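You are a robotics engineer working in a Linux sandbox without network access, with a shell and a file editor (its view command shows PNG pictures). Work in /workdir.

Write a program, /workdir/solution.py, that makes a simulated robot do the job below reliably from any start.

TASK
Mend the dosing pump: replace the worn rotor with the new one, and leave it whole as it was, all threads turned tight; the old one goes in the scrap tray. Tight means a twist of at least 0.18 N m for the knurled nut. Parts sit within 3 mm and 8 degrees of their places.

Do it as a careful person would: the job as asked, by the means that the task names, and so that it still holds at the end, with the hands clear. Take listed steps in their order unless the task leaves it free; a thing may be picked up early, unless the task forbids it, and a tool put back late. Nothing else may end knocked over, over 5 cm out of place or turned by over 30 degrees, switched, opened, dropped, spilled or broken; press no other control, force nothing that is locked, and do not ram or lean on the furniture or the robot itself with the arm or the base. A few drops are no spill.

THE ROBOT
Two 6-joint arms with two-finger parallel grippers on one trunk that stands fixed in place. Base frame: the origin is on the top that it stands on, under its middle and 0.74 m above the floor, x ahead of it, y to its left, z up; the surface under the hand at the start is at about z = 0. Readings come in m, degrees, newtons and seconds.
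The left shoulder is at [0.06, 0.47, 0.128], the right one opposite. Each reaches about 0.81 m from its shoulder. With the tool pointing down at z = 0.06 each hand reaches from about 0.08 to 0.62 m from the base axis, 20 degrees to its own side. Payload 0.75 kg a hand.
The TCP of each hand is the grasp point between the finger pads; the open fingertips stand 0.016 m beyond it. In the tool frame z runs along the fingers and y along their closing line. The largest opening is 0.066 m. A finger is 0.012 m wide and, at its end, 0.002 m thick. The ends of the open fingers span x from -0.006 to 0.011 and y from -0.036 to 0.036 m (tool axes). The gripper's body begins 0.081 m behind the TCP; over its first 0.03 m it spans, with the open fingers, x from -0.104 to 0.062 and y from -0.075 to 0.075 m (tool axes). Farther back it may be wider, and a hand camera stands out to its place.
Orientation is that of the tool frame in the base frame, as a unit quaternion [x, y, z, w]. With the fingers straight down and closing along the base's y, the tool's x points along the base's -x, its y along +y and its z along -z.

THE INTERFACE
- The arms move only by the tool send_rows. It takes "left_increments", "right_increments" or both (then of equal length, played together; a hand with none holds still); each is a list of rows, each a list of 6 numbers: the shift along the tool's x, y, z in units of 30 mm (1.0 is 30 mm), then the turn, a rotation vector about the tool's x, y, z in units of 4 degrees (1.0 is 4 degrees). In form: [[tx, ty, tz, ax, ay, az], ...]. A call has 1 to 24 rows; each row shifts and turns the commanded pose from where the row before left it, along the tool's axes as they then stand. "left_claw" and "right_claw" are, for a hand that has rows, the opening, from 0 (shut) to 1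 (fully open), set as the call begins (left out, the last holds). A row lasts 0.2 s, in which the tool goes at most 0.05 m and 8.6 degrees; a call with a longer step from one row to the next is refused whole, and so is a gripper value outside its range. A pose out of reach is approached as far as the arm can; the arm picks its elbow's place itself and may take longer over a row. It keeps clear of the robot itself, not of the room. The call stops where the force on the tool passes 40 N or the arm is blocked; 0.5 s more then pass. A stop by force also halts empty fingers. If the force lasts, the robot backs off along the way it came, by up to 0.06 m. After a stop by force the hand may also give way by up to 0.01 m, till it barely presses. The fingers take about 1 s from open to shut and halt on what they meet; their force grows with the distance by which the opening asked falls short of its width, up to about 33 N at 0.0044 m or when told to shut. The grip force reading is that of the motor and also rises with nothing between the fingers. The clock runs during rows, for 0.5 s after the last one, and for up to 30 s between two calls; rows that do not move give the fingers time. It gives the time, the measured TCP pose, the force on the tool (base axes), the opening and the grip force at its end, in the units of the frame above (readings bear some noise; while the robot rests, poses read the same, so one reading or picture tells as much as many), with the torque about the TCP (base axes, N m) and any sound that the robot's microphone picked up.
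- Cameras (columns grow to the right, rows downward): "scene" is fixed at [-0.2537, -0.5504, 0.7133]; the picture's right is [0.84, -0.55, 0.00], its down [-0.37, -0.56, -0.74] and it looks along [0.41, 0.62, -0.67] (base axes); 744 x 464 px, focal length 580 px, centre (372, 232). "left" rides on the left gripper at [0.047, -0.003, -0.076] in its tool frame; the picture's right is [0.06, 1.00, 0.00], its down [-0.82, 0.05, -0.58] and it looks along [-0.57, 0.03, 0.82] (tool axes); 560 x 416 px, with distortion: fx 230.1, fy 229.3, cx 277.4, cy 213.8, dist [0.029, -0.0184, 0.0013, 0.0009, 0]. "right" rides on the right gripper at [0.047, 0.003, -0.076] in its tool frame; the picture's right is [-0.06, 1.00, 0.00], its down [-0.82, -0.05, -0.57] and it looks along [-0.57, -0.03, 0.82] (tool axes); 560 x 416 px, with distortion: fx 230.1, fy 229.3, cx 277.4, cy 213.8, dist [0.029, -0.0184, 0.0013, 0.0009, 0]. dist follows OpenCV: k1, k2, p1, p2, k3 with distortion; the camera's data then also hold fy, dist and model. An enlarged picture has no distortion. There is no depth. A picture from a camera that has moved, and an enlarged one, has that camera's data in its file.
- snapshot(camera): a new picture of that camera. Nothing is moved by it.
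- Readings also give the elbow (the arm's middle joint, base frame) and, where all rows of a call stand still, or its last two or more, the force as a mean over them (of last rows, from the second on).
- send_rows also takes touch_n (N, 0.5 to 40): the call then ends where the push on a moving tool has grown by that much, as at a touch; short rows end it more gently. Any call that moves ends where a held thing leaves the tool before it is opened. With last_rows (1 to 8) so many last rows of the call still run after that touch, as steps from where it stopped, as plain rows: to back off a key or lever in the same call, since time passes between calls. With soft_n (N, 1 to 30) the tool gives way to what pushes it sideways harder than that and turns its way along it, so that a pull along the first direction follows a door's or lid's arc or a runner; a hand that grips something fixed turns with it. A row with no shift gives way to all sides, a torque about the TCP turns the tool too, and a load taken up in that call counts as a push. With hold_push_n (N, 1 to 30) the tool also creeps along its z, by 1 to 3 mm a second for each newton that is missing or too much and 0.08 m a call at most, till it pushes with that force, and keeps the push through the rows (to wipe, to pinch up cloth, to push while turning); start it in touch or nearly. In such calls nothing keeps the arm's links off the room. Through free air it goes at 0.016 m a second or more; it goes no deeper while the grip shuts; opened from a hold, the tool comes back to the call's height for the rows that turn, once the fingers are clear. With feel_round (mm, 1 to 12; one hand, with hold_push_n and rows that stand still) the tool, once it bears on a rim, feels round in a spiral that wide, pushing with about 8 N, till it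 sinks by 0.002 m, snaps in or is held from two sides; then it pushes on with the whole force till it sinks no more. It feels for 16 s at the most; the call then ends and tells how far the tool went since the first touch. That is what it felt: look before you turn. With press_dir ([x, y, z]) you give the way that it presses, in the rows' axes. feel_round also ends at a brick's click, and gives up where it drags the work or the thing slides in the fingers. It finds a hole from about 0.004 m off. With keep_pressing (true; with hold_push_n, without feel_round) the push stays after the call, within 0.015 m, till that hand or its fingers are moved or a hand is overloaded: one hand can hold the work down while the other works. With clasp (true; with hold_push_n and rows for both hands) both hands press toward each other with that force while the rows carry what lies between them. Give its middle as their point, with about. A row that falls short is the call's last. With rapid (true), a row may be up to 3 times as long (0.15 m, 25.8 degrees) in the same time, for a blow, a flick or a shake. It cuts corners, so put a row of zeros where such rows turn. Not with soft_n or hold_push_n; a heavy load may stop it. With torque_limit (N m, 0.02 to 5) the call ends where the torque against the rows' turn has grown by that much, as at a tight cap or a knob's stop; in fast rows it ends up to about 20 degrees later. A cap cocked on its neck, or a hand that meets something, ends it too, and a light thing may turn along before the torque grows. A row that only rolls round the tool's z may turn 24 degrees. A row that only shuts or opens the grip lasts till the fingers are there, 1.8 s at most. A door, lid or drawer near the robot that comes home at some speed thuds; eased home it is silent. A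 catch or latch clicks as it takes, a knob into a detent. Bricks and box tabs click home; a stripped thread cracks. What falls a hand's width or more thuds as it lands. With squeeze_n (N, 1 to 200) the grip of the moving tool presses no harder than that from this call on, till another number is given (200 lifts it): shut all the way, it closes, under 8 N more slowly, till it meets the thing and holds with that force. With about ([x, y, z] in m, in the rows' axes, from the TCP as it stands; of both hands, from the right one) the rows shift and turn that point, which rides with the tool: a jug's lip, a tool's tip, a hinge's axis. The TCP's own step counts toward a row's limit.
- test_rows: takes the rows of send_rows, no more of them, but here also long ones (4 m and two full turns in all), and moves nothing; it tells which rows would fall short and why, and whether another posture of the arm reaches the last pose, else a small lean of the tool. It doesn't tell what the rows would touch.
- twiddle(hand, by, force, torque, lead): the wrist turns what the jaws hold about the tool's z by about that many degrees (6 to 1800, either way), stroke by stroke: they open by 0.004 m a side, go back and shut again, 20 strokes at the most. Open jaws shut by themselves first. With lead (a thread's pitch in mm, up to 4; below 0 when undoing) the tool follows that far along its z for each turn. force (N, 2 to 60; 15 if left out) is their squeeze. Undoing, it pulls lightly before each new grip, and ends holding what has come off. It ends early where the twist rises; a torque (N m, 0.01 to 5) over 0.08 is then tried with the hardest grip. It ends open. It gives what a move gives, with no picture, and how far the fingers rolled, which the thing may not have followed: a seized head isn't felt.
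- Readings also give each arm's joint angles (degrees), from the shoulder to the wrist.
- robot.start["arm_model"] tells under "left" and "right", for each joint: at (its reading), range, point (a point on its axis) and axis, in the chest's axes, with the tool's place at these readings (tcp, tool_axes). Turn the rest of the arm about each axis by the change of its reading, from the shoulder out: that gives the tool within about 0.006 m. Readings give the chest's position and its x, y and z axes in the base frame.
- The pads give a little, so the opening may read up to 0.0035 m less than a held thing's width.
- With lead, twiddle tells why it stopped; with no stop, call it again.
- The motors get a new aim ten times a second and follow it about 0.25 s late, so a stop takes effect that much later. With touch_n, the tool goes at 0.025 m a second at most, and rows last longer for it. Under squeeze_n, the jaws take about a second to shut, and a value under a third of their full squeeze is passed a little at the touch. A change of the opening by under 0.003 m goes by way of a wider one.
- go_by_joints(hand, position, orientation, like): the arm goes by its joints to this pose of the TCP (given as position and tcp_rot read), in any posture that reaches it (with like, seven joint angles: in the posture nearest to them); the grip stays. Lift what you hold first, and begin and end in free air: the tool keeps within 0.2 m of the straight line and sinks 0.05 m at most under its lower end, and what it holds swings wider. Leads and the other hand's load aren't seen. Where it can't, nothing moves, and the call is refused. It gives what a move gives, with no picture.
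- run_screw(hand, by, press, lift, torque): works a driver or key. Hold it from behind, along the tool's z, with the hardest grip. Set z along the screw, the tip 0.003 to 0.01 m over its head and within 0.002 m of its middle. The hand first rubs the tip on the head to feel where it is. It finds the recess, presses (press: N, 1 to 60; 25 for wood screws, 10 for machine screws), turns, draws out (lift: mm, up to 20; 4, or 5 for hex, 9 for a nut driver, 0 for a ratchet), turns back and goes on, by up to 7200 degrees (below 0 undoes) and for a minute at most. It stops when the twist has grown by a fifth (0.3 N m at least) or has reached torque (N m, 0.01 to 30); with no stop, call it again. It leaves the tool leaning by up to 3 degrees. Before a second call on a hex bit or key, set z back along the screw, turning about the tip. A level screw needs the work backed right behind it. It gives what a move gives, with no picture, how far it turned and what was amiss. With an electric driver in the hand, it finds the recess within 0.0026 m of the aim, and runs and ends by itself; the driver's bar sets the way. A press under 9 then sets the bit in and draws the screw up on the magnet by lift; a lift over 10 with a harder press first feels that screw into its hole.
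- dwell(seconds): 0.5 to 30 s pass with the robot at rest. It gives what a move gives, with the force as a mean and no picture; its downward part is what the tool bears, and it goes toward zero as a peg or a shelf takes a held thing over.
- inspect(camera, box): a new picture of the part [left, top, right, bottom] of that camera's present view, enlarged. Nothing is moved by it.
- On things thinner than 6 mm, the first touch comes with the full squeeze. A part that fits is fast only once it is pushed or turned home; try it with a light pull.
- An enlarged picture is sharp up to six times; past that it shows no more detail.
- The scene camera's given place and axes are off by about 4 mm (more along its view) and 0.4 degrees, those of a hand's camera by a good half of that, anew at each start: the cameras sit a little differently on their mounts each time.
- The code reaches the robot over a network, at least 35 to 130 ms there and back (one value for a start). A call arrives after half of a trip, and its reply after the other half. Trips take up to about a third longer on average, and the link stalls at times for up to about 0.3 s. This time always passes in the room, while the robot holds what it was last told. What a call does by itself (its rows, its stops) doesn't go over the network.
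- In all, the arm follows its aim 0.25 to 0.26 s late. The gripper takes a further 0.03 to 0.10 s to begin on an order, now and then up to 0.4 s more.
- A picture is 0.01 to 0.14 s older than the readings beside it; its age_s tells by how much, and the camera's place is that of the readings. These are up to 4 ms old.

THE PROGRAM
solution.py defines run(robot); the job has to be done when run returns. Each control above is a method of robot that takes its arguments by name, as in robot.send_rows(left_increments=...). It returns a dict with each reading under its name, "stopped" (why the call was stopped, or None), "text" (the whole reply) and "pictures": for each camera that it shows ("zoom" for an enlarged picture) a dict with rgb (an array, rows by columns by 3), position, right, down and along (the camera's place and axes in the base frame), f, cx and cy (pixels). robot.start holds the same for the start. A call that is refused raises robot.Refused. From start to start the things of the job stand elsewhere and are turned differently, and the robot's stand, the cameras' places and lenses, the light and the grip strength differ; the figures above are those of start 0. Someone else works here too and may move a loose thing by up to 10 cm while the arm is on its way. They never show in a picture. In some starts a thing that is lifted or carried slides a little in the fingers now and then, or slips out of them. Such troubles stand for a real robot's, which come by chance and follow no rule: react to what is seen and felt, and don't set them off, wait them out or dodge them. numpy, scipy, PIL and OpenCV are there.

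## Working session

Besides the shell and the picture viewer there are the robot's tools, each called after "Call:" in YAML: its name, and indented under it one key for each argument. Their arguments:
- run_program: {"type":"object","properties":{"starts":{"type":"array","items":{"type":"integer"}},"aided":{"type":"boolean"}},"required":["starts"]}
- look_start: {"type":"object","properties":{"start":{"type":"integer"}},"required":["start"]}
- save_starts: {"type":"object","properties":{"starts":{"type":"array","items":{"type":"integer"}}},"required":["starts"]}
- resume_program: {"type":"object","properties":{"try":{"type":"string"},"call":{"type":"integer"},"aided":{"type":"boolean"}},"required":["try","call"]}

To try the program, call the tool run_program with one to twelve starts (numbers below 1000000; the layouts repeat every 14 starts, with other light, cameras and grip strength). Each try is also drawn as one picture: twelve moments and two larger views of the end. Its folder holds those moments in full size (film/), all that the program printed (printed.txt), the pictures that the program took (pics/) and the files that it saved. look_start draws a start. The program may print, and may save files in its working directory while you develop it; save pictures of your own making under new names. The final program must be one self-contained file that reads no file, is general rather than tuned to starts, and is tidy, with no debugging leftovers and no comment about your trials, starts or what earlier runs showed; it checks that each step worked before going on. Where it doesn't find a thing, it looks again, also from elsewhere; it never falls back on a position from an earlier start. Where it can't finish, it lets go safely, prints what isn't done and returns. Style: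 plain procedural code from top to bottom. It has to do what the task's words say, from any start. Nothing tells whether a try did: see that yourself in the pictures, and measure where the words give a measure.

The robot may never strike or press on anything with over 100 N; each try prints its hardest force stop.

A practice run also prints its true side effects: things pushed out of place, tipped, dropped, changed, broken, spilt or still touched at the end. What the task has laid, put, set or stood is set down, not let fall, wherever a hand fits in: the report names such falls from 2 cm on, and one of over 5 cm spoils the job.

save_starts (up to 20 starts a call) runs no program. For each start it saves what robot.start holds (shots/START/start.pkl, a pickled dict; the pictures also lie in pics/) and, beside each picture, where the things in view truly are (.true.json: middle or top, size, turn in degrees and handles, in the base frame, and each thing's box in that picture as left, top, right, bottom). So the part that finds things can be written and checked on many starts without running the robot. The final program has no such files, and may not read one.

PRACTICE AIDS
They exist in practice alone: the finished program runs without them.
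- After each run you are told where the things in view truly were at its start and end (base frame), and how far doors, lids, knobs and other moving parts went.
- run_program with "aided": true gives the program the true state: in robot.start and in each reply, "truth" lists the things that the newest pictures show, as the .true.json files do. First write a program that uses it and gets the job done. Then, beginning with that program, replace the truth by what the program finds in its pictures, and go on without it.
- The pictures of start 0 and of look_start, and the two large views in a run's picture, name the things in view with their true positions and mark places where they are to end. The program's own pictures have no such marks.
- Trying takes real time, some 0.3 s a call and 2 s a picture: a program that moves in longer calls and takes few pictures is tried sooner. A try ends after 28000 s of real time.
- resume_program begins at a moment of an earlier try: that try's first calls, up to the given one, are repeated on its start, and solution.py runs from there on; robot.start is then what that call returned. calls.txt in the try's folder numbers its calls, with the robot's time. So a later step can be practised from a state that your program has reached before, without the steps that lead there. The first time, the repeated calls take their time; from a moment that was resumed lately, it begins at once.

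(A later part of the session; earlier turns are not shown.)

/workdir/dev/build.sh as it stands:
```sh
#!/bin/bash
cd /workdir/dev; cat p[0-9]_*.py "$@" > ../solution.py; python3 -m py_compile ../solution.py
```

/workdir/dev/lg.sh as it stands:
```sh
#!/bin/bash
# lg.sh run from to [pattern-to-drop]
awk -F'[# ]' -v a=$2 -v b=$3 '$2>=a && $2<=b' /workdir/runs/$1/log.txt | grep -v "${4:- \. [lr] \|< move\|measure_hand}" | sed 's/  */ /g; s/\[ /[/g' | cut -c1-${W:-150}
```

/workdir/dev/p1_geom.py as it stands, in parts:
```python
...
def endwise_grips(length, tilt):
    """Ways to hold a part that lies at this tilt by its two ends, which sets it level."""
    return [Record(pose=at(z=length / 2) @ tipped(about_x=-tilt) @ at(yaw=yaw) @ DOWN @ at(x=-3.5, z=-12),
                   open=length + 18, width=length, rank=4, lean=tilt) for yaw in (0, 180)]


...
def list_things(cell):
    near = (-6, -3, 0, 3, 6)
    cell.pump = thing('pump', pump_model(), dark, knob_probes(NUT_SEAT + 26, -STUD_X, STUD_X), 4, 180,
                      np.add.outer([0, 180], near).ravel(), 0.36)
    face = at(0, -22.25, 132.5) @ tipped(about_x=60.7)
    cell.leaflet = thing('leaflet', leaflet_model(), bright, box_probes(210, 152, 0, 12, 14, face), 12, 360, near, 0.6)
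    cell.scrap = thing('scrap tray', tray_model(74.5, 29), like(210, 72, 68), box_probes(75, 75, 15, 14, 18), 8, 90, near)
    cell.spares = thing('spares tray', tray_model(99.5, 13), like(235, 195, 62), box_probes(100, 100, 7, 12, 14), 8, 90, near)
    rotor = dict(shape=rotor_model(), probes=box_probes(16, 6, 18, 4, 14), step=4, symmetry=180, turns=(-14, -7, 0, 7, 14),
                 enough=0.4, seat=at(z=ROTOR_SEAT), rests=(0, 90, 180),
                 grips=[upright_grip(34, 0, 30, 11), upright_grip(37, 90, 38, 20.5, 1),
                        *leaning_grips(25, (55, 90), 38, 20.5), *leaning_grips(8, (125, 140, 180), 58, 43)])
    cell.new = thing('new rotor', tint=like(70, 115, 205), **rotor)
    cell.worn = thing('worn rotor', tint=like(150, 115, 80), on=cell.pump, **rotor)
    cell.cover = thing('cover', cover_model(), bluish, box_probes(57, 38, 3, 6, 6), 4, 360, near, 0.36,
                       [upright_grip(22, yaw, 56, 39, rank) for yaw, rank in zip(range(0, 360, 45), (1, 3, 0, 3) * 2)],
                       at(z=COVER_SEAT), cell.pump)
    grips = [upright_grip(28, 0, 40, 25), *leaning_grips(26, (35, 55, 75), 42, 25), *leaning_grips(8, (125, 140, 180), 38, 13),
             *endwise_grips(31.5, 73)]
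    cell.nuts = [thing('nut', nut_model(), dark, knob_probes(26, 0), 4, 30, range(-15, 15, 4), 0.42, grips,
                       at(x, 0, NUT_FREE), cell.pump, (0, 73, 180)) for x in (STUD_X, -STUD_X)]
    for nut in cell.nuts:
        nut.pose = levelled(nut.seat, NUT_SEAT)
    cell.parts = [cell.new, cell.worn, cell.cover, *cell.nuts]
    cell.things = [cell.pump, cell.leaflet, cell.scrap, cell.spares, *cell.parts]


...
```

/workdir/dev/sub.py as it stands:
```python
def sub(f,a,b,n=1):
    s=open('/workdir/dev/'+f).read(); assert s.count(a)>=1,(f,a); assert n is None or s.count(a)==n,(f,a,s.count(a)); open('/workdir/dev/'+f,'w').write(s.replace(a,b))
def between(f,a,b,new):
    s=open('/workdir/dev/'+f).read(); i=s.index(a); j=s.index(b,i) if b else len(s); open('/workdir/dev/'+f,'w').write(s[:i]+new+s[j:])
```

```bash
cd /workdir/dev; export OMP_NUM_THREADS=1; python3 - <<'E'
from sub import *
sub('p1_geom.py','*endwise_grips(31.5, 73)]','*endwise_grips(31.5, 73), *endwise_grips(31.5, 90)]')
sub('p1_geom.py','cell.pump, (0, 73, 180))','cell.pump, (0, 73, 90, 180))')
E
./build.sh dbg.py; cat lib.py | head -20; (timeout 570 python3 mock.py "range(13,6,-1)" > o1.txt 2>&1 &) ; timeout 570 python3 mock.py "range(7)" > o2.txt 2>&1; sleep 5; cat o1.txt o2.txt
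```

```text
import glob,json,pickle,time
for f in sorted(glob.glob('/workdir/dev/p[0-9]_*.py')): exec(compile(open(f).read(),f,'exec'))
np.set_printoptions(precision=2, suppress=True, linewidth=170)
STARTS=list(range(28))+[29,31,34,38,40,45]
def shot(s): return pickle.load(open(f'/workdir/shots/{s}/start.pkl','rb'))
def layout(s):
    out={}
    for k in STARTS:
        if k%14==s%14:
            for cam in ('scene','left','right'):
                for t in json.load(open(f'/workdir/shots/{k}/pics/000_{cam}.true.json'))['things']:
                    if 'centre' in t: out[t['name']]=at(t['centre'][0]*1000,t['centre'][1]*1000,t['foot_top_z'][0]*1000,t['yaw'])
    return out
def draw(im,pic,shape,pose,col=(255,0,0),k=1):
    for a,b in pixels(pic,apply(pose,shape.ends)): cv2.line(im,tuple(((a+.5)*k).round().astype(int).tolist()),tuple(((b+.5)*k).round().astype(int).tolist()),col,1)
def fmt(T): return f'[{T[0,3]:.1f} {T[1,3]:.1f} {T[2,3]:.1f} yaw {yaw_of(T):.1f} tilt {min(tilt_of(T),180-tilt_of(T)):.1f}]'
_layout=layout
def layout(s):
    out=_layout(s); k=s%14
    if k==6: out['spares tray']=at(73,176,0,-94); out['scrap tray']=at(243,-354,0,-118)
13 616s 255c real56 worst22 span140,-140 nut:rr0y94>(153,-120,0) span140,-140 nut:lr0y-86>(237,102,0) cover:lr0y4>(170,276,4) worn:rr0y94>(163,-269,4) new:lr0y-177>(130,16,66) cover:lr0y4>(130,16,84) nut:rr0y64>(133,-30,94) nut:lr0y-86>(127,62,94)
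12 631s 260c real68 worst18 span140,-140 nut:lr0y-89>(-1,195,0) span140,-140 nut:rr0y91>(101,-187,4) cover:rr0y1>(-20,-191,0) worn:lr0y-89>(120,231,4) new:rr0y137>(120,39,66) cover:rr0y-19>(120,39,84) nut:lr0y-29>(119,85,94) nut:rr0y91>(121,-7,94)
11 628s 257c real67 worst21 span140,-140 nut:rr0y120>(246,-91,0) span140,-140 nut:lr0y-60>(250,119,0) cover:lr0y-150>(283,239,0) worn:rr0y120>(142,-216,4) new:lr0y-132>(153,19,66) cover:lr0y-180>(153,19,84) nut:rr0y60>(176,-21,94) nut:lr0y-60>(130,59,94)
10 632s 257c real58 worst18 span140,-140 nut:lr0y-101>(66,151,0) span140,-140 nut:rr0y79>(118,-99,0) cover:rr0y169>(127,-244,4) worn:lr0y-101>(64,274,4) new:rr0y145>(157,36,66) cover:rr0y-159>(157,36,84) nut:lr0y-101>(166,81,94) nut:rr0y109>(148,-9,94)
9 630s 258c real57 worst20 span140,-140 nut:rr0y83>(258,-68,0) span140,-140 nut:lr0y-97>(130,244,4) cover:lr0y173>(214,138,0) worn:rr0y83>(176,-238,4) new:lr0y-86>(134,8,66) cover:lr0y-97>(134,8,84) nut:rr0y83>(128,-38,94) nut:lr0y-67>(140,54,94)
8 613s 254c real65 worst10 span140,-140 nut:rr0y66>(254,-90,0) span140,-140 nut:lr0y-114>(222,124,0) cover:rr1y66>(243,-198,0) worn:rr0y66>(76,-226,4) new:lr0y-67>(163,-18,66) cover:rr0y36>(163,-18,84) nut:rr0y66>(144,-60,94) nut:lr0y-54>(182,24,94)
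0 611s 254c real55 worst24 span140,-140 nut:rr0y89>(172,-135,0) span140,-140 nut:lr0y-91>(124,147,0) cover:lr0y-1>(283,211,0) worn:rr0y89>(110,-239,4) new:lr0y-15>(133,1,66) cover:lr0y-8>(133,1,84) nut:rr0y59>(132,-45,94) nut:lr0y-121>(134,47,94)
1 628s 265c real71 worst14 span140,-140 nut:lr0y-86>(193,-3,0) span140,-140 nut:lr0y-86>(227,319,4) cover:lr0y-176>(80,273,0) RELAY l [190.0 -50.0 0.0 yaw 154.0 tilt 0.0] worn:rr0y154>(147,-176,4) T12 new:lr0y-84>(160,123,66) cover:lr0y-86>(160,123,84) nut:lr0y-86>(163,77,94) nut:lr0y-56>(157,169,94)
2 612s 255c real64 worst22 span140,-140 nut:rr0y93>(247,-124,0) span140,-140 nut:lr0y-87>(243,158,0) cover:lr0y3>(275,262,0) worn:rr0y93>(163,-217,4) new:lr0y-150>(155,2,66) cover:lr0y-9>(155,2,84) nut:rr0y63>(157,-44,94) nut:lr0y-57>(153,48,94)
3 614s 253c real58 worst20 span140,-140 nut:lr0y-104>(133,156,0) span140,-140 nut:rr0y76>(111,-114,0) cover:rr0y166>(72,-259,4) worn:lr0y-104>(81,266,4) new:rr0y77>(162,21,66) cover:rr0y-166>(162,21,84) nut:lr0y-104>(173,66,94) nut:rr0y106>(151,-24,94)
4 612s 252c real47 worst17 span140,-140 nut:rr0y89>(264,-91,0) span140,-140 nut:lr0y-91>(286,151,0) cover:lr0y179>(165,265,4) worn:rr0y89>(154,-222,4) new:lr0y-86>(165,-5,66) cover:lr0y-96>(165,-5,84) nut:rr0y59>(164,-51,94) nut:lr0y-151>(166,41,94)
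5 619s 254c real65 worst23 span140,-140 nut:rr0y108>(217,-123,0) span140,-140 nut:lr0y-72>(79,215,4) cover:lr0y-162>(243,191,0) worn:rr0y108>(128,-257,4) new:lr0y25>(153,1,66) cover:lr0y-3>(153,1,84) nut:rr0y78>(167,-43,94) nut:lr0y-72>(139,45,94)
6 624s 269c real66 worst13 span140,-140 nut:rr0y88>(246,-163,0) span140,-140 nut:rr0y88>(250,-111,0) cover:rr1y88>(98,-267,0) worn:rr0y88>(243,-354,4) RELAY l [188.0 30.0 0.0 yaw -2.0 tilt 0.0] new:rr0y-2>(118,-117,66) cover:rr1y178>(118,-117,84) nut:rr0y58>(116,-163,94) nut:rr0y58>(120,-71,94)
```

```bash
cd /workdir/dev; ./build.sh dbg.py
```

```text
(no output)
```

Call:
run_program:
  starts: [141,143,144,145,146,147,148,149,150,151,152,153]
  aided: true

```text
start 141: the program ran to its end; ended at 829 s after 347 calls; force stops 0; side effects: none; picture: runs/033_start141/film.png
truly, at the start (base frame, m): dosing pump middle [0.16, 0.123, 0.05], turned -86.0 degrees; new rotor middle [0.063, 0.103, 0.016], turned -84.0 degrees; pump cover middle [0.16, 0.123, 0.094], turned -86.0 degrees; knurled nut middle [0.157, 0.169, 0.104], turned -86.0 degrees; knurled nut middle [0.164, 0.077, 0.104], turned -86.0 degrees; worn rotor middle [0.16, 0.123, 0.082], turned -86.0 degrees; scrap tray top [0.147, -0.176, 0.004], turned -104.0 degrees; spares tray middle [0.25, 0.378, 0.007], turned -67.0 degrees; scrap tray middle [0.147, -0.176, 0.015], turned -104.0 degrees
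truly, at the end (base frame, m): dosing pump middle [0.16, 0.123, 0.05], turned -86.0 degrees; new rotor middle [0.063, 0.103, 0.016], turned -84.0 degrees; pump cover middle [0.235, 0.333, 0.014], turned -56.0 degrees; knurled nut middle [0.077, 0.258, 0.016], turned -41.0 degrees; knurled nut middle [0.124, 0.268, 0.016], turned -127.0 degrees; worn rotor middle [0.16, 0.123, 0.082], turned -86.0 degrees; scrap tray top [0.147, -0.176, 0.004], turned -104.0 degrees; spares tray middle [0.251, 0.377, 0.007], turned -67.0 degrees; scrap tray middle [0.147, -0.176, 0.015], turned -104.0 degrees
#0 0s STEP 0 survey  real 4
#41 138s STEP 1 set_aside nut real 784
#123 381s STEP 2 set_aside nut real 1379
#211 598s STEP 3 set_aside cover real 1911
#237 649s TROUBLE the cover met something as it was set down @ set_aside put_down
#250 671s TROUBLE the cover met something as it was set down @ set_aside put_down
#263 692s TROUBLE the cover met something as it was set down @ set_aside put_down
#276 715s TROUBLE the cover met something as it was set down @ set_aside put_down
#291 737s TROUBLE the cover met something as it was set down @ set_aside put_down
#292 737s STEP 4 get_clear  real 2242
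#293 741s STEP 5 park  real 2245
#304 757s TROUBLE the cover met something as it was set down @ park put_down
#319 780s TROUBLE the cover met something as it was set down @ park put_down
#332 800s TROUBLE the cover met something as it was set down @ park put_down
Stopped because the cover met something as it was set down. Not done: take the cover off; put the worn rotor in the scrap tray; fit the new rotor; fit the cover; fit and tighten the first nut; fit and tighten the second nut; get clear and check the scrap tray
#347 828s END pics 96 real 2403

start 143: the program ran to its end; ended at 916 s after 389 calls; force stops 1, the hardest at 40 N; side effects: none; picture: runs/033_start143/film.png
truly, at the start (base frame, m): dosing pump middle [0.162, 0.021, 0.05], turned 76.0 degrees; new rotor middle [0.141, -0.222, 0.02], turned 77.0 degrees; pump cover middle [0.162, 0.021, 0.094], turned 76.0 degrees; knurled nut middle [0.151, -0.023, 0.104], turned 76.0 degrees; knurled nut middle [0.174, 0.066, 0.104], turned 76.0 degrees; worn rotor middle [0.162, 0.021, 0.082], turned 76.0 degrees; scrap tray middle [0.081, 0.266, 0.015], turned 100.0 degrees; spares tray middle [0.088, -0.266, 0.007], turned 104.0 degrees
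truly, at the end (base frame, m): dosing pump middle [0.162, 0.022, 0.05], turned 75.0 degrees; new rotor middle [0.142, -0.219, 0.02], turned 77.0 degrees; pump cover middle [0.079, -0.226, 0.014], turned 105.0 degrees; knurled nut middle [0.03, -0.261, 0.02], turned 93.0 degrees; knurled nut middle [0.135, 0.159, 0.016], turned 58.0 degrees; worn rotor middle [0.162, 0.022, 0.082], turned 75.0 degrees; scrap tray top [0.081, 0.266, 0.004], turned 100.0 degrees; spares tray middle [0.089, -0.263, 0.007], turned 104.0 degrees; scrap tray middle [0.081, 0.266, 0.015], turned 100.0 degrees
#0 0s STEP 0 survey  real 1
#38 137s STEP 1 set_aside nut real 742
#110 368s STEP 2 set_aside nut real 1317
#199 586s TROUBLE the nut met something as it was set down @ set_aside put_down
#213 614s TROUBLE the nut met something as it was set down @ set_aside put_down
#225 636s TROUBLE the nut met something as it was set down @ set_aside put_down
#236 656s STEP 3 set_aside cover real 2083
#266 708s TROUBLE the cover met something as it was set down @ set_aside put_down
#280 732s TROUBLE the cover met something as it was set down @ set_aside put_down
#295 757s TROUBLE the cover met something as it was set down @ set_aside put_down
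#310 783s TROUBLE the cover met something as it was set down @ set_aside put_down
#326 810s TROUBLE the cover met something as it was set down @ set_aside put_down
#327 810s STEP 4 get_clear  real 2390
#328 814s STEP 5 park  real 2394
#342 837s TROUBLE the cover met something as it was set down @ park put_down
#358 864s TROUBLE the cover met something as it was set down @ park put_down
#373 885s TROUBLE the cover met something as it was set down @ park put_down
Stopped because the cover met something as it was set down. Not done: take the cover off; put the worn rotor in the scrap tray; fit the new rotor; fit the cover; fit and tighten the first nut; fit and tighten the second nut; get clear and check the scrap tray
#389 916s END pics 104 real 2566

start 144: the program ran to its end; ended at 1254 s after 522 calls; force stops 0; side effects: none; picture: runs/033_start144/film.png
truly, at the start (base frame, m): dosing pump middle [0.165, -0.005, 0.05], turned -91.0 degrees; new rotor middle [0.183, 0.172, 0.02], turned 94.0 degrees; pump cover middle [0.165, -0.005, 0.094], turned -91.0 degrees; knurled nut middle [0.166, 0.041, 0.104], turned -91.0 degrees; knurled nut middle [0.165, -0.051, 0.104], turned -91.0 degrees; worn rotor middle [0.165, -0.005, 0.082], turned -91.0 degrees; scrap tray top [0.154, -0.222, 0.004], turned -89.0 degrees; dosing pump leaflet middle [0.408, -0.062, 0.133], turned -96.0 degrees; scrap tray middle [0.154, -0.222, 0.015], turned -89.0 degrees; spares tray middle [0.156, 0.247, 0.007], turned -96.0 degrees
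truly, at the end (base frame, m): dosing pump middle [0.164, -0.007, 0.05], turned -92.0 degrees; new rotor middle [0.164, -0.007, 0.082], turned 88.0 degrees; pump cover middle [0.163, -0.006, 0.094], turned -92.0 degrees; knurled nut middle [0.165, 0.039, 0.104], turned -138.0 degrees; knurled nut middle [0.163, -0.053, 0.104], turned -174.0 degrees; worn rotor middle [0.156, -0.219, 0.02], turned -88.0 degrees; scrap tray top [0.154, -0.222, 0.004], turned -89.0 degrees; spares tray middle [0.156, 0.247, 0.007], turned -96.0 degrees; scrap tray middle [0.154, -0.222, 0.015], turned -89.0 degrees
#0 0s STEP 0 survey  real 4
#16 8s STEP 1 set_aside nut real 404
#90 307s STEP 2 set_aside nut real 1151
#177 570s STEP 3 set_aside cover real 1875
#205 638s STEP 4 scrap worn rotor real 2049
#240 699s STEP 5 mount new rotor real 2154
#282 763s STEP 6 mount cover real 2288
#313 815s STEP 7 fasten nut real 2397
#423 1026s STEP 8 fasten nut real 2721
#518 1239s STEP 9 finish  real 3070
#522 1254s END pics 140 real 3081

start 145: the program ran to its end; ended at 1260 s after 534 calls; force stops 0; side effects: none; picture: runs/033_start145/film.png
truly, at the start (base frame, m): dosing pump middle [0.153, 0.001, 0.05], turned -72.0 degrees; new rotor middle [0.147, 0.226, 0.02], turned -155.0 degrees; pump cover middle [0.153, 0.001, 0.094], turned -72.0 degrees; knurled nut middle [0.139, 0.045, 0.104], turned -72.0 degrees; knurled nut middle [0.168, -0.043, 0.104], turned -72.0 degrees; worn rotor middle [0.153, 0.001, 0.082], turned -72.0 degrees; scrap tray top [0.127, -0.257, 0.004], turned -79.0 degrees; dosing pump leaflet middle [0.39, -0.09, 0.133], turned -78.0 degrees; scrap tray middle [0.127, -0.257, 0.015], turned -79.0 degrees; spares tray middle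 [0.081, 0.257, 0.007], turned -93.0 degrees
truly, at the end (base frame, m): dosing pump middle [0.155, 0.004, 0.05], turned -71.0 degrees; new rotor middle [0.155, 0.003, 0.082], turned 108.0 degrees; pump cover middle [0.155, 0.005, 0.094], turned -71.0 degrees; knurled nut middle [0.14, 0.047, 0.104], turned -145.0 degrees; knurled nut middle [0.17, -0.04, 0.104], turned 159.0 degrees; worn rotor middle [0.134, -0.258, 0.02], turned -79.0 degrees; scrap tray top [0.127, -0.257, 0.004], turned -79.0 degrees; scrap tray middle [0.127, -0.257, 0.015], turned -79.0 degrees; spares tray middle [0.081, 0.257, 0.007], turned -93.0 degrees; dosing pump leaflet middle [0.39, -0.09, 0.133], turned -78.0 degrees
#0 0s STEP 0 survey  real 2
#30 95s STEP 1 set_aside nut real 563
#85 279s TRUTH MOVED dosing pump [0.153, 0.001, 0.05] -72.0 -> [0.156, 0.002, 0.05] -70.0
#119 366s STEP 2 set_aside nut real 1322
#198 584s STEP 3 set_aside cover real 1882
#222 648s STEP 4 scrap worn rotor real 2056
#253 706s STEP 5 mount new rotor real 2157
#291 766s STEP 6 mount cover real 2282
#328 829s STEP 7 fasten nut real 2396
#431 1038s STEP 8 fasten nut real 2748
#531 1248s STEP 9 finish  real 3093
#534 1260s END pics 147 real 3100

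start 146: the program ran to its end; ended at 1550 s after 632 calls; force stops 1, the hardest at 40 N; side effects: none; picture: runs/033_start146/film.png
truly, at the start (base frame, m): dosing pump middle [0.118, -0.117, 0.05], turned -92.0 degrees; new rotor middle [0.139, 0.131, 0.02], turned 121.0 degrees; pump cover middle [0.118, -0.117, 0.094], turned -92.0 degrees; knurled nut middle [0.12, -0.071, 0.104], turned -92.0 degrees; knurled nut middle [0.117, -0.163, 0.104], turned -92.0 degrees; worn rotor middle [0.118, -0.117, 0.082], turned -92.0 degrees; scrap tray top [0.243, -0.354, 0.004], turned -118.0 degrees; scrap tray middle [0.243, -0.354, 0.015], turned -118.0 degrees
truly, at the end (base frame, m): dosing pump middle [0.118, -0.119, 0.05], turned -92.0 degrees; new rotor middle [0.118, -0.119, 0.082], turned -92.0 degrees; pump cover middle [0.117, -0.118, 0.094], turned -92.0 degrees; knurled nut middle [0.117, -0.165, 0.104], turned -131.0 degrees; knurled nut middle [0.119, -0.073, 0.104], turned -112.0 degrees; worn rotor middle [0.241, -0.358, 0.02], turned -117.0 degrees; scrap tray top [0.242, -0.355, 0.004], turned -118.0 degrees; scrap tray middle [0.242, -0.355, 0.015], turned -118.0 degrees
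#0 0s STEP 0 survey  real 1
#19 5s STEP 1 set_aside nut real 385
#100 312s STEP 2 set_aside nut real 1114
#177 511s STEP 3 set_aside cover real 1635
#200 566s STEP 4 scrap worn rotor real 1775
#230 622s STEP 5 mount new rotor real 1923
#303 771s STEP 6 mount cover real 2279
#333 821s STEP 7 fasten nut real 2381
#339 832s TROUBLE the nut is not where it was @ fasten mount bring take see_resting
#451 1088s STEP 8 fasten nut real 2866
#458 1108s TROUBLE the nut is not where it was @ fasten mount bring take see_resting
#481 1186s STOP right ['stopped in row 1 (right hand): the force on the tool passed its limit at 40 N (the readings are from after the']
#499 1227s TROUBLE the nut is not where it was @ fasten mount put_down see_resting
#628 1531s STEP 9 finish  real 3498
#632 1550s END pics 187 real 3509

start 147: the program ran to its end; ended at 1248 s after 526 calls; force stops 0; side effects: none; picture: runs/033_start147/film.png
truly, at the start (base frame, m): dosing pump middle [0.15, 0.032, 0.05], turned -80.0 degrees; new rotor middle [0.178, 0.308, 0.02], turned -164.0 degrees; pump cover middle [0.15, 0.032, 0.094], turned -80.0 degrees; knurled nut middle [0.141, 0.077, 0.104], turned -80.0 degrees; knurled nut middle [0.158, -0.014, 0.104], turned -80.0 degrees; worn rotor middle [0.15, 0.032, 0.082], turned -80.0 degrees; scrap tray top [0.18, -0.251, 0.004], turned -97.0 degrees; dosing pump leaflet middle [0.404, -0.022, 0.133], turned -83.0 degrees; spares tray middle [0.148, 0.256, 0.007], turned -83.0 degrees; scrap tray middle [0.18, -0.251, 0.015], turned -97.0 degrees
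truly, at the end (base frame, m): dosing pump middle [0.149, 0.033, 0.05], turned -81.0 degrees; new rotor middle [0.149, 0.033, 0.082], turned 99.0 degrees; pump cover middle [0.149, 0.032, 0.094], turned -81.0 degrees; knurled nut middle [0.141, 0.078, 0.104], turned -134.0 degrees; knurled nut middle [0.156, -0.012, 0.104], turned -144.0 degrees; worn rotor middle [0.18, -0.247, 0.02], turned 173.0 degrees; scrap tray top [0.18, -0.251, 0.004], turned -97.0 degrees; scrap tray middle [0.18, -0.251, 0.015], turned -97.0 degrees; spares tray middle [0.148, 0.256, 0.007], turned -83.0 degrees
#0 0s STEP 0 survey  real 2
#23 105s STEP 1 set_aside nut real 578
#101 352s STEP 2 set_aside nut real 1311
#184 570s STEP 3 set_aside cover real 1858
#211 635s STEP 4 scrap worn rotor real 2048
#246 699s STEP 5 mount new rotor real 2161
#281 757s STEP 6 mount cover real 2282
#314 810s STEP 7 fasten nut real 2398
#421 1020s STEP 8 fasten nut real 2736
#480 1137s TRUTH MOVED dosing pump [0.149, 0.029, 0.05] -81.0 -> [0.149, 0.032, 0.05] -81.0
#523 1236s STEP 9 finish  real 3089
#526 1248s END pics 141 real 3097

start 148: the program ran to its end; ended at 1212 s after 531 calls; force stops 0; side effects: none; picture: runs/033_start148/film.png
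truly, at the start (base frame, m): dosing pump middle [0.163, -0.018, 0.05], turned -114.0 degrees; new rotor middle [0.174, 0.333, 0.02], turned 113.0 degrees; pump cover middle [0.163, -0.018, 0.094], turned -114.0 degrees; knurled nut middle [0.182, 0.024, 0.104], turned -114.0 degrees; knurled nut middle [0.144, -0.06, 0.104], turned -114.0 degrees; worn rotor middle [0.163, -0.018, 0.082], turned -114.0 degrees; scrap tray top [0.076, -0.226, 0.004], turned -82.0 degrees; dosing pump leaflet middle [0.411, 0.052, 0.133], turned -94.0 degrees; spares tray middle [0.144, 0.253, 0.007], turned -69.0 degrees; scrap tray middle [0.076, -0.226, 0.015], turned -82.0 degrees
truly, at the end (base frame, m): dosing pump middle [0.166, -0.012, 0.05], turned -115.0 degrees; new rotor middle [0.167, -0.012, 0.082], turned 65.0 degrees; pump cover middle [0.167, -0.013, 0.094], turned -116.0 degrees; knurled nut middle [0.186, 0.03, 0.104], turned -158.0 degrees; knurled nut middle [0.147, -0.054, 0.104], turned -162.0 degrees; worn rotor middle [0.071, -0.228, 0.02], turned -82.0 degrees; scrap tray top [0.076, -0.226, 0.004], turned -82.0 degrees; spares tray middle [0.144, 0.253, 0.007], turned -69.0 degrees; scrap tray middle [0.076, -0.226, 0.015], turned -82.0 degrees
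#0 0s STEP 0 survey  real 2
#17 8s STEP 1 set_aside nut real 407
#94 299s STEP 2 set_aside nut real 1069
#183 549s STEP 3 set_aside cover real 1738
#215 620s STEP 4 scrap worn rotor real 1926
#245 671s STEP 5 mount new rotor real 2057
#281 730s STEP 6 mount cover real 2175
#316 786s STEP 7 fasten nut real 2298
#423 982s STEP 8 fasten nut real 2631
#499 1150s TRUTH MOVED dosing pump [0.162, -0.015, 0.05] -114.0 -> [0.166, -0.012, 0.05] -115.0
#528 1201s STEP 9 finish  real 3004
#531 1212s END pics 141 real 3012

start 149: the program ran to its end; ended at 1235 s after 508 calls; force stops 0; side effects: none; picture: runs/033_start149/film.png
truly, at the start (base frame, m): dosing pump middle [0.134, 0.008, 0.05], turned -97.0 degrees; new rotor middle [0.067, 0.208, 0.02], turned 94.0 degrees; pump cover middle [0.134, 0.008, 0.094], turned -97.0 degrees; knurled nut middle [0.139, 0.054, 0.104], turned -97.0 degrees; knurled nut middle [0.128, -0.038, 0.104], turned -97.0 degrees; worn rotor middle [0.134, 0.008, 0.082], turned -97.0 degrees; scrap tray top [0.176, -0.238, 0.004], turned -90.0 degrees; dosing pump leaflet middle [0.395, 0.041, 0.133], turned -87.0 degrees; scrap tray middle [0.176, -0.238, 0.015], turned -90.0 degrees; spares tray middle [0.095, 0.279, 0.007], turned -68.0 degrees
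truly, at the end (base frame, m): dosing pump middle [0.134, 0.007, 0.05], turned -97.0 degrees; new rotor middle [0.134, 0.006, 0.082], turned 82.0 degrees; pump cover middle [0.134, 0.005, 0.094], turned -97.0 degrees; knurled nut middle [0.14, 0.052, 0.104], turned -134.0 degrees; knurled nut middle [0.128, -0.039, 0.104], turned -142.0 degrees; worn rotor middle [0.174, -0.232, 0.02], turned -179.0 degrees; scrap tray top [0.176, -0.238, 0.004], turned -90.0 degrees; scrap tray middle [0.176, -0.238, 0.015], turned -90.0 degrees; spares tray middle [0.095, 0.278, 0.007], turned -68.0 degrees
#0 0s STEP 0 survey  real 4
#17 8s STEP 1 set_aside nut real 408
#101 328s STEP 2 set_aside nut real 1220
#184 580s STEP 3 set_aside cover real 1887
#210 640s STEP 4 scrap worn rotor real 2043
#241 701s STEP 5 mount new rotor real 2154
#274 756s STEP 6 mount cover real 2275
#303 799s STEP 7 fasten nut real 2358
#406 1007s STEP 8 fasten nut real 2697
#505 1224s STEP 9 finish  real 3059
#508 1235s END pics 141 real 3067

start 150: the program ran to its end; ended at 853 s after 349 calls; force stops 0; side effects: doser cover is still touched; picture: runs/033_start150/film.png
truly, at the start (base frame, m): dosing pump middle [0.157, 0.036, 0.05], turned 79.0 degrees; new rotor middle [0.038, -0.274, 0.02], turned 145.0 degrees; pump cover middle [0.157, 0.036, 0.094], turned 79.0 degrees; knurled nut middle [0.148, -0.009, 0.104], turned 79.0 degrees; knurled nut middle [0.166, 0.081, 0.104], turned 79.0 degrees; worn rotor middle [0.157, 0.036, 0.082], turned 79.0 degrees; scrap tray top [0.064, 0.274, 0.004], turned 97.0 degrees; scrap tray middle [0.064, 0.274, 0.015], turned 97.0 degrees; spares tray middle [0.103, -0.258, 0.007], turned 111.0 degrees
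truly, at the end (base frame, m): dosing pump middle [0.157, 0.037, 0.05], turned 79.0 degrees; new rotor middle [0.038, -0.273, 0.02], turned 145.0 degrees; pump cover middle [0.088, -0.138, 0.052], turned 78.0 degrees; knurled nut middle [0.097, -0.253, 0.02], turned 59.0 degrees; knurled nut middle [0.063, 0.152, 0.016], turned 64.0 degrees; worn rotor middle [0.157, 0.037, 0.082], turned 79.0 degrees; scrap tray top [0.064, 0.274, 0.004], turned 97.0 degrees; spares tray middle [0.103, -0.257, 0.007], turned 111.0 degrees; dosing pump leaflet middle [-0.179, 0.01, 0.133], turned 90.0 degrees; scrap tray middle [0.064, 0.274, 0.015], turned 97.0 degrees
#0 0s STEP 0 survey  real 1
#45 165s STEP 1 set_aside nut real 796
#121 384s STEP 2 set_aside nut real 1394
#203 600s STEP 3 set_aside cover real 1946
#229 656s TROUBLE the cover met something as it was set down @ set_aside put_down
#242 681s TROUBLE the cover met something as it was set down @ set_aside put_down
#255 705s TROUBLE the cover met something as it was set down @ set_aside put_down
#269 725s TROUBLE the cover met something as it was set down @ set_aside put_down
#282 746s TROUBLE the cover met something as it was set down @ set_aside put_down
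#283 746s STEP 4 get_clear  real 2285
#284 750s STEP 5 park  real 2288
#296 768s TROUBLE the cover met something as it was set down @ park put_down
#309 789s TROUBLE the cover met something as it was set down @ park put_down
#322 808s TROUBLE the cover met something as it was set down @ park put_down
#335 830s TROUBLE the cover met something as it was set down @ park put_down
#348 853s TROUBLE the cover met something as it was set down @ park put_down
Stopped because the cover met something as it was set down. Not done: take the cover off; put the worn rotor in the scrap tray; fit the new rotor; fit the cover; fit and tighten the first nut; fit and tighten the second nut; get clear and check the scrap tray
#349 853s END pics 100 real 2466

start 151: the program ran to its end; ended at 801 s after 328 calls; force stops 1, the hardest at 40 N; side effects: none; picture: runs/033_start151/film.png
truly, at the start (base frame, m): dosing pump middle [0.153, 0.019, 0.05], turned -60.0 degrees; new rotor middle [0.191, 0.245, 0.02], turned -132.0 degrees; pump cover middle [0.153, 0.019, 0.094], turned -60.0 degrees; knurled nut middle [0.13, 0.059, 0.104], turned -60.0 degrees; knurled nut middle [0.176, -0.021, 0.104], turned -60.0 degrees; worn rotor middle [0.153, 0.019, 0.082], turned -60.0 degrees; scrap tray top [0.142, -0.216, 0.004], turned -115.0 degrees; dosing pump leaflet middle [0.392, -0.063, 0.133], turned -93.0 degrees; spares tray middle [0.119, 0.278, 0.007], turned -91.0 degrees; scrap tray middle [0.142, -0.216, 0.015], turned -115.0 degrees
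truly, at the end (base frame, m): dosing pump middle [0.153, 0.019, 0.05], turned -60.0 degrees; new rotor middle [0.191, 0.244, 0.02], turned -132.0 degrees; pump cover middle [0.112, 0.267, 0.014], turned 60.0 degrees; knurled nut middle [0.232, 0.209, 0.016], turned -70.0 degrees; knurled nut middle [0.246, -0.091, 0.016], turned -139.0 degrees; worn rotor middle [0.153, 0.019, 0.082], turned -60.0 degrees; scrap tray top [0.142, -0.216, 0.004], turned -115.0 degrees; spares tray middle [0.118, 0.276, 0.007], turned -90.0 degrees; scrap tray middle [0.142, -0.216, 0.015], turned -115.0 degrees
#0 0s STEP 0 survey  real 2
#42 134s STEP 1 set_aside nut real 762
#123 381s STEP 2 set_aside nut real 1389
#213 608s STEP 3 set_aside cover real 1944
#243 667s TROUBLE the cover met something as it was set down @ set_aside put_down
#258 690s TROUBLE the cover met something as it was set down @ set_aside put_down
#271 710s TROUBLE the cover met something as it was set down @ set_aside put_down
#286 731s TROUBLE the cover met something as it was set down @ set_aside put_down
#299 754s TROUBLE the cover met something as it was set down @ set_aside put_down
#300 754s STEP 4 get_clear  real 2279
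#301 758s STEP 5 park  real 2283
#313 775s TROUBLE the cover met something as it was set down @ park put_down
Stopped because the cover met something as it was set down. Not done: take the cover off; put the worn rotor in the scrap tray; fit the new rotor; fit the cover; fit and tighten the first nut; fit and tighten the second nut; get clear and check the scrap tray
#328 801s END pics 92 real 2356

start 152: the program ran to its end; ended at 1314 s after 552 calls; force stops 0; side effects: none; picture: runs/033_start152/film.png
truly, at the start (base frame, m): dosing pump middle [0.12, 0.039, 0.05], turned 91.0 degrees; new rotor middle [0.122, -0.251, 0.02], turned 137.0 degrees; pump cover middle [0.12, 0.039, 0.094], turned 91.0 degrees; knurled nut middle [0.12, -0.007, 0.104], turned 91.0 degrees; knurled nut middle [0.119, 0.085, 0.104], turned 91.0 degrees; worn rotor middle [0.12, 0.039, 0.082], turned 91.0 degrees; scrap tray top [0.12, 0.231, 0.004], turned 90.0 degrees; scrap tray middle [0.12, 0.231, 0.015], turned 90.0 degrees; spares tray middle [0.129, -0.247, 0.007], turned 71.0 degrees
truly, at the end (base frame, m): dosing pump middle [0.121, 0.036, 0.05], turned 91.0 degrees; new rotor middle [0.121, 0.036, 0.082], turned 90.0 degrees; pump cover middle [0.121, 0.035, 0.094], turned 91.0 degrees; knurled nut middle [0.121, -0.01, 0.104], turned 44.0 degrees; knurled nut middle [0.12, 0.082, 0.104], turned 48.0 degrees; worn rotor middle [0.123, 0.225, 0.02], turned 180.0 degrees; scrap tray top [0.12, 0.231, 0.004], turned 90.0 degrees; scrap tray middle [0.12, 0.231, 0.015], turned 90.0 degrees
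#0 0s STEP 0 survey  real 4
#14 10s STEP 1 set_aside nut real 379
#93 318s STEP 2 set_aside nut real 1161
#189 582s STEP 3 set_aside cover real 1857
#219 645s STEP 4 scrap worn rotor real 2012
#248 706s STEP 5 mount new rotor real 2120
#285 767s STEP 6 mount cover real 2237
#329 840s STEP 7 fasten nut real 2371
#444 1072s STEP 8 fasten nut real 2744
#547 1293s STEP 9 finish  real 3102
#552 1314s END pics 138 real 3116

start 153: the program ran to its end; ended at 1334 s after 556 calls; force stops 0; side effects: none; picture: runs/033_start153/film.png
truly, at the start (base frame, m): dosing pump middle [0.13, 0.016, 0.05], turned -86.0 degrees; new rotor middle [0.084, 0.215, 0.02], turned -177.0 degrees; pump cover middle [0.13, 0.016, 0.094], turned -86.0 degrees; knurled nut middle [0.126, 0.062, 0.104], turned -86.0 degrees; knurled nut middle [0.133, -0.03, 0.104], turned -86.0 degrees; worn rotor middle [0.13, 0.016, 0.082], turned -86.0 degrees; scrap tray top [0.163, -0.269, 0.004], turned -92.0 degrees; dosing pump leaflet middle [0.376, -0.095, 0.133], turned -91.0 degrees; spares tray middle [0.148, 0.277, 0.007], turned -84.0 degrees; scrap tray middle [0.163, -0.269, 0.015], turned -92.0 degrees
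truly, at the end (base frame, m): dosing pump middle [0.135, 0.018, 0.05], turned -84.0 degrees; new rotor middle [0.135, 0.017, 0.082], turned -84.0 degrees; pump cover middle [0.136, 0.019, 0.094], turned -84.0 degrees; knurled nut middle [0.13, 0.064, 0.104], turned -126.0 degrees; knurled nut middle [0.14, -0.028, 0.104], turned -133.0 degrees; worn rotor middle [0.159, -0.27, 0.02], turned -94.0 degrees; scrap tray top [0.163, -0.269, 0.004], turned -92.0 degrees; scrap tray middle [0.163, -0.269, 0.015], turned -92.0 degrees; spares tray middle [0.148, 0.277, 0.007], turned -84.0 degrees; dosing pump leaflet middle [0.376, -0.095, 0.133], turned -91.0 degrees
#0 0s STEP 0 survey  real 1
#16 8s STEP 1 set_aside nut real 343
#97 304s STEP 2 set_aside nut real 1041
#173 551s STEP 3 set_aside cover real 1776
#200 615s STEP 4 scrap worn rotor real 1964
#235 680s STEP 5 mount new rotor real 2104
#253 712s TROUBLE the fingers did not get hold of the new rotor @ mount bring take
#271 756s TROUBLE the fingers did not get hold of the new rotor @ mount bring take
#311 833s STEP 6 mount cover real 2386
#349 892s STEP 7 fasten nut real 2493
#421 1042s TRUTH MOVED dosing pump [0.131, 0.016, 0.05] -85.0 -> [0.134, 0.017, 0.05] -84.0
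#453 1101s STEP 8 fasten nut real 2828
#552 1322s STEP 9 finish  real 3186
#556 1334s END pics 155 real 3194
```

```bash
cd /workdir; W=200 dev/lg.sh 033_start141 222 250 'XXX' | head -70
```

```text
#222 620s see pump 0.73/0.81 [164.5 123.0 -0.4 y-85.7 t0.4] moved [-0.7 0.9 -0.4] [0.4 0.1 0. ] off[4.2 -0.1 -0.4] 0
#222 620s < measure_hand True err [-2.4 0.1 -0.2 5.8 0.1 1.1] [1.7 3.3 1. ] pump [163.7 122.4 0.0 y-85.8 t0.0] off[3.7 -0.6 0. ] 0
#222 620s < settle miss [0.3 -0.9 0.1 0.2 0. 0.3]
#223 627s . l 5 {'squeeze_n': 200, 'left_claw': 0.0} pos [165.2 118.9 104.5] q [76.2 5.7 0. 107.3 -5.7 66.8 76.7] F [1.8 -7.3 2.2] Mz 0.07 o 38.8 
#224 630s . l 8 pos [164.6 120. 131.7] q [76.2 3.8 0. 104.2 -5.4 71.9 76.3] F [0.2 -2.2 -6.9] Mz 0.00 o 38.8 
#224 630s < move [162.7 122.1 132.4 y3.8 t0.2] for [163.9 121.2 133.2 y4.2 t0.3] part [162.4 123.4 111.2 y-86.1 t0.2]
#225 631s . l 5 {'squeeze_n': 200, 'left_claw': 0.0} pos [164.8 119.7 132. ] q [76.2 3.8 0. 104.2 -5.5 71.9 76.3] F [0.3 0.4 -1.5] Mz 0.01 o 38.8 
#226 631s see cover 0.68/0.81 [163.2 121.7 110.2 y-86.1 t0.9] moved [1.3 0.5 -1.3] [0.2 -1. 0.1] off[4.2 -1.1 -1. ] -0
#226 631s < check_grasp grasp [-0.3 0.2 0.5 0.7 -0.3 -0.2]
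#226 631s < bring (left [203.9 302.4 0.0 y-85.8 t0.0])
#226 631s > put_down left [203.9 302.4 0.0 y-85.8 t0.0]
#226 631s > travel left [203.6 302.2 50.5 y4.0 t0.7]
#227 636s . l 9 pos [208.6 303.5 135.2] q [53. -23.2 0. 131.3 -5.6 71.8 53.3] F [4.9 -7.1 0.5] Mz -0.03 o 38.8 
#227 636s < move [202.7 300.6 136.1 y3.9 t0.4] for [203.6 302.2 135.0 y4.0 t0.7] part [203.1 300.5 113.6 y-85.9 t1.1]
#228 638s . l 8 pos [206.5 306.6 48.9] q [52.3 -13.6 0. 141.8 -5.8 53.1 52.7] F [-0.4 -0.8 4.3] Mz -0.03 o 38.8 
#228 638s < move [203.0 305.4 49.8 y3.9 t1.2] for [203.6 302.2 50.5 y4.0 t0.7] part [203.0 305.7 27.3 y-85.9 t0.5]
#229 638s < measure_hand None err [-2.4 0.1 -0.2 5.8 0.1 1.1] [1.7 3.3 1. ] pump [163.7 122.4 0.0 y-85.8 t0.0] off[3.7 -0.6 0. ] 0
#230 638s see cover 0.82/0.81 [203.0 305.7 27.5 y-86.0 t0.5] moved [0.1 -0. 0.1] [0.6 0.2 -0.1] off[3. -0.4 0.2] 0
#230 638s < check_grasp grasp [0. 0.1 0.3 0.5 -0.9 -0.1]
#231 641s . l 2 pos [206.2 302.5 35.1] q [52.3 -11.1 0. 142.8 -5. 49.2 52. ] F [-1.3 3.2 20.2] Mz -0.02 o 38.8 
#231 641s < move [203.6 301.7 36.2 y3.8 t0.9] for [203.9 302.3 34.3 y4.1 t1.0] part [203.6 301.7 13.8 y-86.1 t0.2]
#231 641s < settle miss [0.4 -0.6 -1.8 0.2 -0. 0.3]
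#232 642s . l 22 {'touch_n': 8} pos [206.5 302.2 35.2] q [52.3 -11.1 0. 142.8 -5. 49.1 52. ] F [-1.9 3.9 2.9] Mz 0.05 o 38.8 ["stopped in row 3 (left hand): the force on the tool changed by as much as
#232 642s < move [203.9 301.4 36.3 y3.8 t0.9] for [203.9 302.3 14.3 y4.1 t1.0] part [203.9 301.4 14.0 y-86.1 t0.4]
#233 644s . l 22 {'touch_n': 8} pos [205.9 303. 35.3] q [52.3 -11.1 0. 142.7 -5. 49.5 52. ] F [0.3 0.4 -2. ] Mz -0.03 o 38.8 ["stopped in row 3 (left hand): the force on the tool changed by as much as
#233 644s < move [203.2 302.1 36.4 y3.7 t1.2] for [203.9 302.3 14.3 y4.1 t1.0] part [203.1 302.2 14.0 y-86.1 t0.2]
#234 645s . l 23 {'touch_n': 8} pos [206. 303.1 35. ] q [52.1 -10.8 0. 142.5 -4.8 49.8 51.8] F [-0.1 1.8 -1.6] Mz 0.05 o 38.8 ["stopped in row 2 (left hand): the force on the tool changed by as much a
#234 645s < move [203.3 302.2 36.1 y3.9 t1.5] for [203.9 302.3 14.3 y4.1 t1.0] part [203.1 302.3 13.8 y-86.0 t0.5]
#235 646s . l 22 {'touch_n': 8} pos [206. 302.9 35. ] q [52.2 -10.9 0. 142.6 -4.8 49.7 52. ] F [3.7 -4.5 -2.4] Mz 0.03 o 38.8 ["stopped in row 2 (left hand): the force on the tool changed by as much a
#235 646s < move [203.3 302.0 36.1 y4.0 t1.5] for [203.9 302.3 14.3 y4.1 t1.0] part [203.1 302.1 13.8 y-85.9 t0.4]
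#236 647s . l 22 {'touch_n': 8} pos [205.7 303.4 34.9] q [52.1 -10.8 0. 142.5 -4.7 49.9 51.7] F [-1.3 3.4 3.3] Mz 0.04 o 38.8 ["stopped in row 3 (left hand): the force on the tool changed by as much a
#236 647s < move [203.0 302.4 36.0 y4.0 t1.6] for [203.9 302.3 14.3 y4.1 t1.0] part [202.8 302.6 13.7 y-85.9 t0.6]
#237 649s . l 6 pos [205.4 304.8 66. ] q [52.3 -15.7 0. 139.7 -4.9 57.6 52.5] F [1.2 -0.4 -7.9] Mz 0.02 o 38.8 
#237 649s < move [201.3 302.9 67.1 y4.3 t1.7] for [203.0 302.4 66.0 y4.0 t1.6] part [201.0 303.1 44.8 y-85.6 t0.7]
#237 649s TROUBLE the cover met something as it was set down @ set_aside put_down
#238 649s TRUTH [('dosing pump', [0.16, 0.123, 0.05], -86.0, 0), ('new rotor', [0.063, 0.103, 0.016], -84.0, 0), ('pump cover', [0.198, 0.303, 0.055], -86.0, 0), ('knurled nut', [0.077, 0.258, 0.016],
#238 649s > get_clear
#239 653s . l 15 pos [208.8 308.1 156.9] q [51.8 -24.1 0. 127.7 -4.9 77.7 52.2] F [1.6 -1.2 -7.6] Mz 0.00 o 38.8 
#239 653s < move [202.6 304.5 158.0 y4.1 t1.5] for [201.3 302.9 157.1 y4.3 t1.7] part [202.4 304.5 135.6 y-85.8 t0.5]
#239 653s > bring cover ([212.4 304.5 0.0 y-85.8 t0.0] [212.4 304.5 0.0 y34.2 t0.0] [212.4 304.5 0.0 y94.2 t0.0] [212.4 304.5 0.0 y-145.8 t0.0])
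#239 653s > take cover None
#239 653s < bring (left [232.4 294.5 0.0 y-25.8 t0.0])
#239 653s > put_down left [232.4 294.5 0.0 y-25.8 t0.0]
#239 653s > travel left [232.5 294.5 50.3 y64.1 t1.0]
#240 658s . l 11 pos [234.6 295.3 57.4] q [48. -9.9 0. 136.1 -4.5 54.7 107.7] F [0.6 -1. 4.4] Mz 0.06 o 38.8 
#240 658s < move [232.2 294.0 58.5 y64.0 t1.3] for [232.5 294.5 60.0 y64.1 t1.0] part [232.0 294.2 36.2 y-25.9 t0.7]
#241 659s . l 1 pos [233.5 296.2 45.8] q [47.8 -8.7 0. 137.6 -4.3 51.7 107.5] F [-0.3 -1.3 4.7] Mz -0.04 o 38.8 
#241 659s < move [231.7 295.2 47.0 y64.1 t1.2] for [232.5 294.5 50.3 y64.1 t1.0] part [231.5 295.3 24.7 y-25.7 t0.3]
#242 659s < measure_hand None err [-2.4 0.1 -0.2 5.8 0.1 1.1] [1.7 3.3 1. ] pump [163.7 122.4 0.0 y-85.8 t0.0] off[3.7 -0.6 0. ] 0
#243 659s see cover 0.67/0.81 [231.7 295.4 25.4 y-25.7 t1.4] moved [0.2 0.2 0.7] [1.4 -0.5 0. ] off[3.6 -0.8 1.1] 0
#243 659s < check_grasp grasp [0.4 0.1 -0.4 1. -2.3 -0.1]
#244 662s . l 2 pos [234.1 295.3 34.3] q [46.5 -7. 0. 138.6 -2.4 48.6 104.8] F [-4.7 3.9 19.8] Mz 0.04 o 38.8 
#244 662s < move [233.3 294.4 35.9 y64.0 t2.5] for [232.7 294.8 33.6 y64.1 t2.6] part [233.1 294.1 14.2 y-25.8 t0.2]
#244 662s < settle miss [0.2 -0.7 -2.3 0.2 0.1 0.1]
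#245 664s . l 23 {'touch_n': 8} pos [234.6 294.6 34.3] q [46.5 -7. 0. 138.6 -2.2 48.3 104.7] F [-2.3 2.6 -1. ] Mz 0.13 o 38.8 ["stopped in row 4 (left hand): the force on the tool changed by as much a
#245 664s < move [233.9 293.7 35.9 y64.1 t2.7] for [232.7 294.8 13.6 y64.1 t2.6] part [233.7 293.3 14.3 y-25.7 t0.5]
#246 666s . l 23 {'touch_n': 8} pos [234.2 295.1 34.5] q [46.5 -7. 0. 138.6 -2.2 48.6 104.6] F [-0.7 0.7 -1. ] Mz 0.05 o 38.8 ["stopped in row 2 (left hand): the force on the tool changed by as much a
#246 666s < move [233.4 294.1 36.1 y64.0 t2.7] for [232.7 294.8 13.6 y64.1 t2.6] part [233.2 293.8 14.5 y-25.8 t0.2]
#247 667s . l 23 {'touch_n': 8} pos [234.2 295.6 34.2] q [46.4 -6.9 0. 138.5 -2.2 48.7 104.4] F [-1.6 1.1 -1. ] Mz 0.07 o 38.8 ["stopped in row 2 (left hand): the force on the tool changed by as much 
#247 667s < move [233.4 294.6 35.8 y63.8 t2.7] for [232.7 294.8 13.6 y64.1 t2.6] part [233.2 294.2 14.2 y-26.1 t0.2]
#248 668s . l 23 {'touch_n': 8} pos [233.7 296.1 34.5] q [46.4 -6.8 0. 138.4 -2.2 49.1 104.3] F [-1.8 1.9 -1. ] Mz 0.05 o 38.8 ["stopped in row 2 (left hand): the force on the tool changed by as much 
#248 668s < move [232.8 295.0 36.1 y63.7 t2.7] for [232.7 294.8 13.6 y64.1 t2.6] part [232.5 294.8 14.5 y-26.1 t0.3]
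#249 669s . l 23 {'touch_n': 8} pos [233.6 296. 34.2] q [46.4 -6.8 0. 138.4 -2.2 49.1 104.2] F [-1.1 1.6 -1. ] Mz 0.05 o 38.8 ["stopped in row 3 (left hand): the force on the tool changed by as much a
#249 669s < move [232.7 294.9 35.8 y63.7 t2.8] for [232.7 294.8 13.6 y64.1 t2.6] part [232.3 294.7 14.2 y-26.1 t0.4]
#250 671s . l 6 pos [232.9 298. 64.6] q [46.5 -11.5 0. 135.9 -2.3 56.2 104.7] F [0.4 -0.5 -7.9] Mz 0.03 o 38.8 
#250 671s < move [230.8 295.9 66.3 y63.6 t2.8] for [232.7 294.9 65.8 y63.7 t2.8] part [230.4 295.7 44.6 y-26.3 t0.3]
#250 671s TROUBLE the cover met something as it was set down @ set_aside put_down
```

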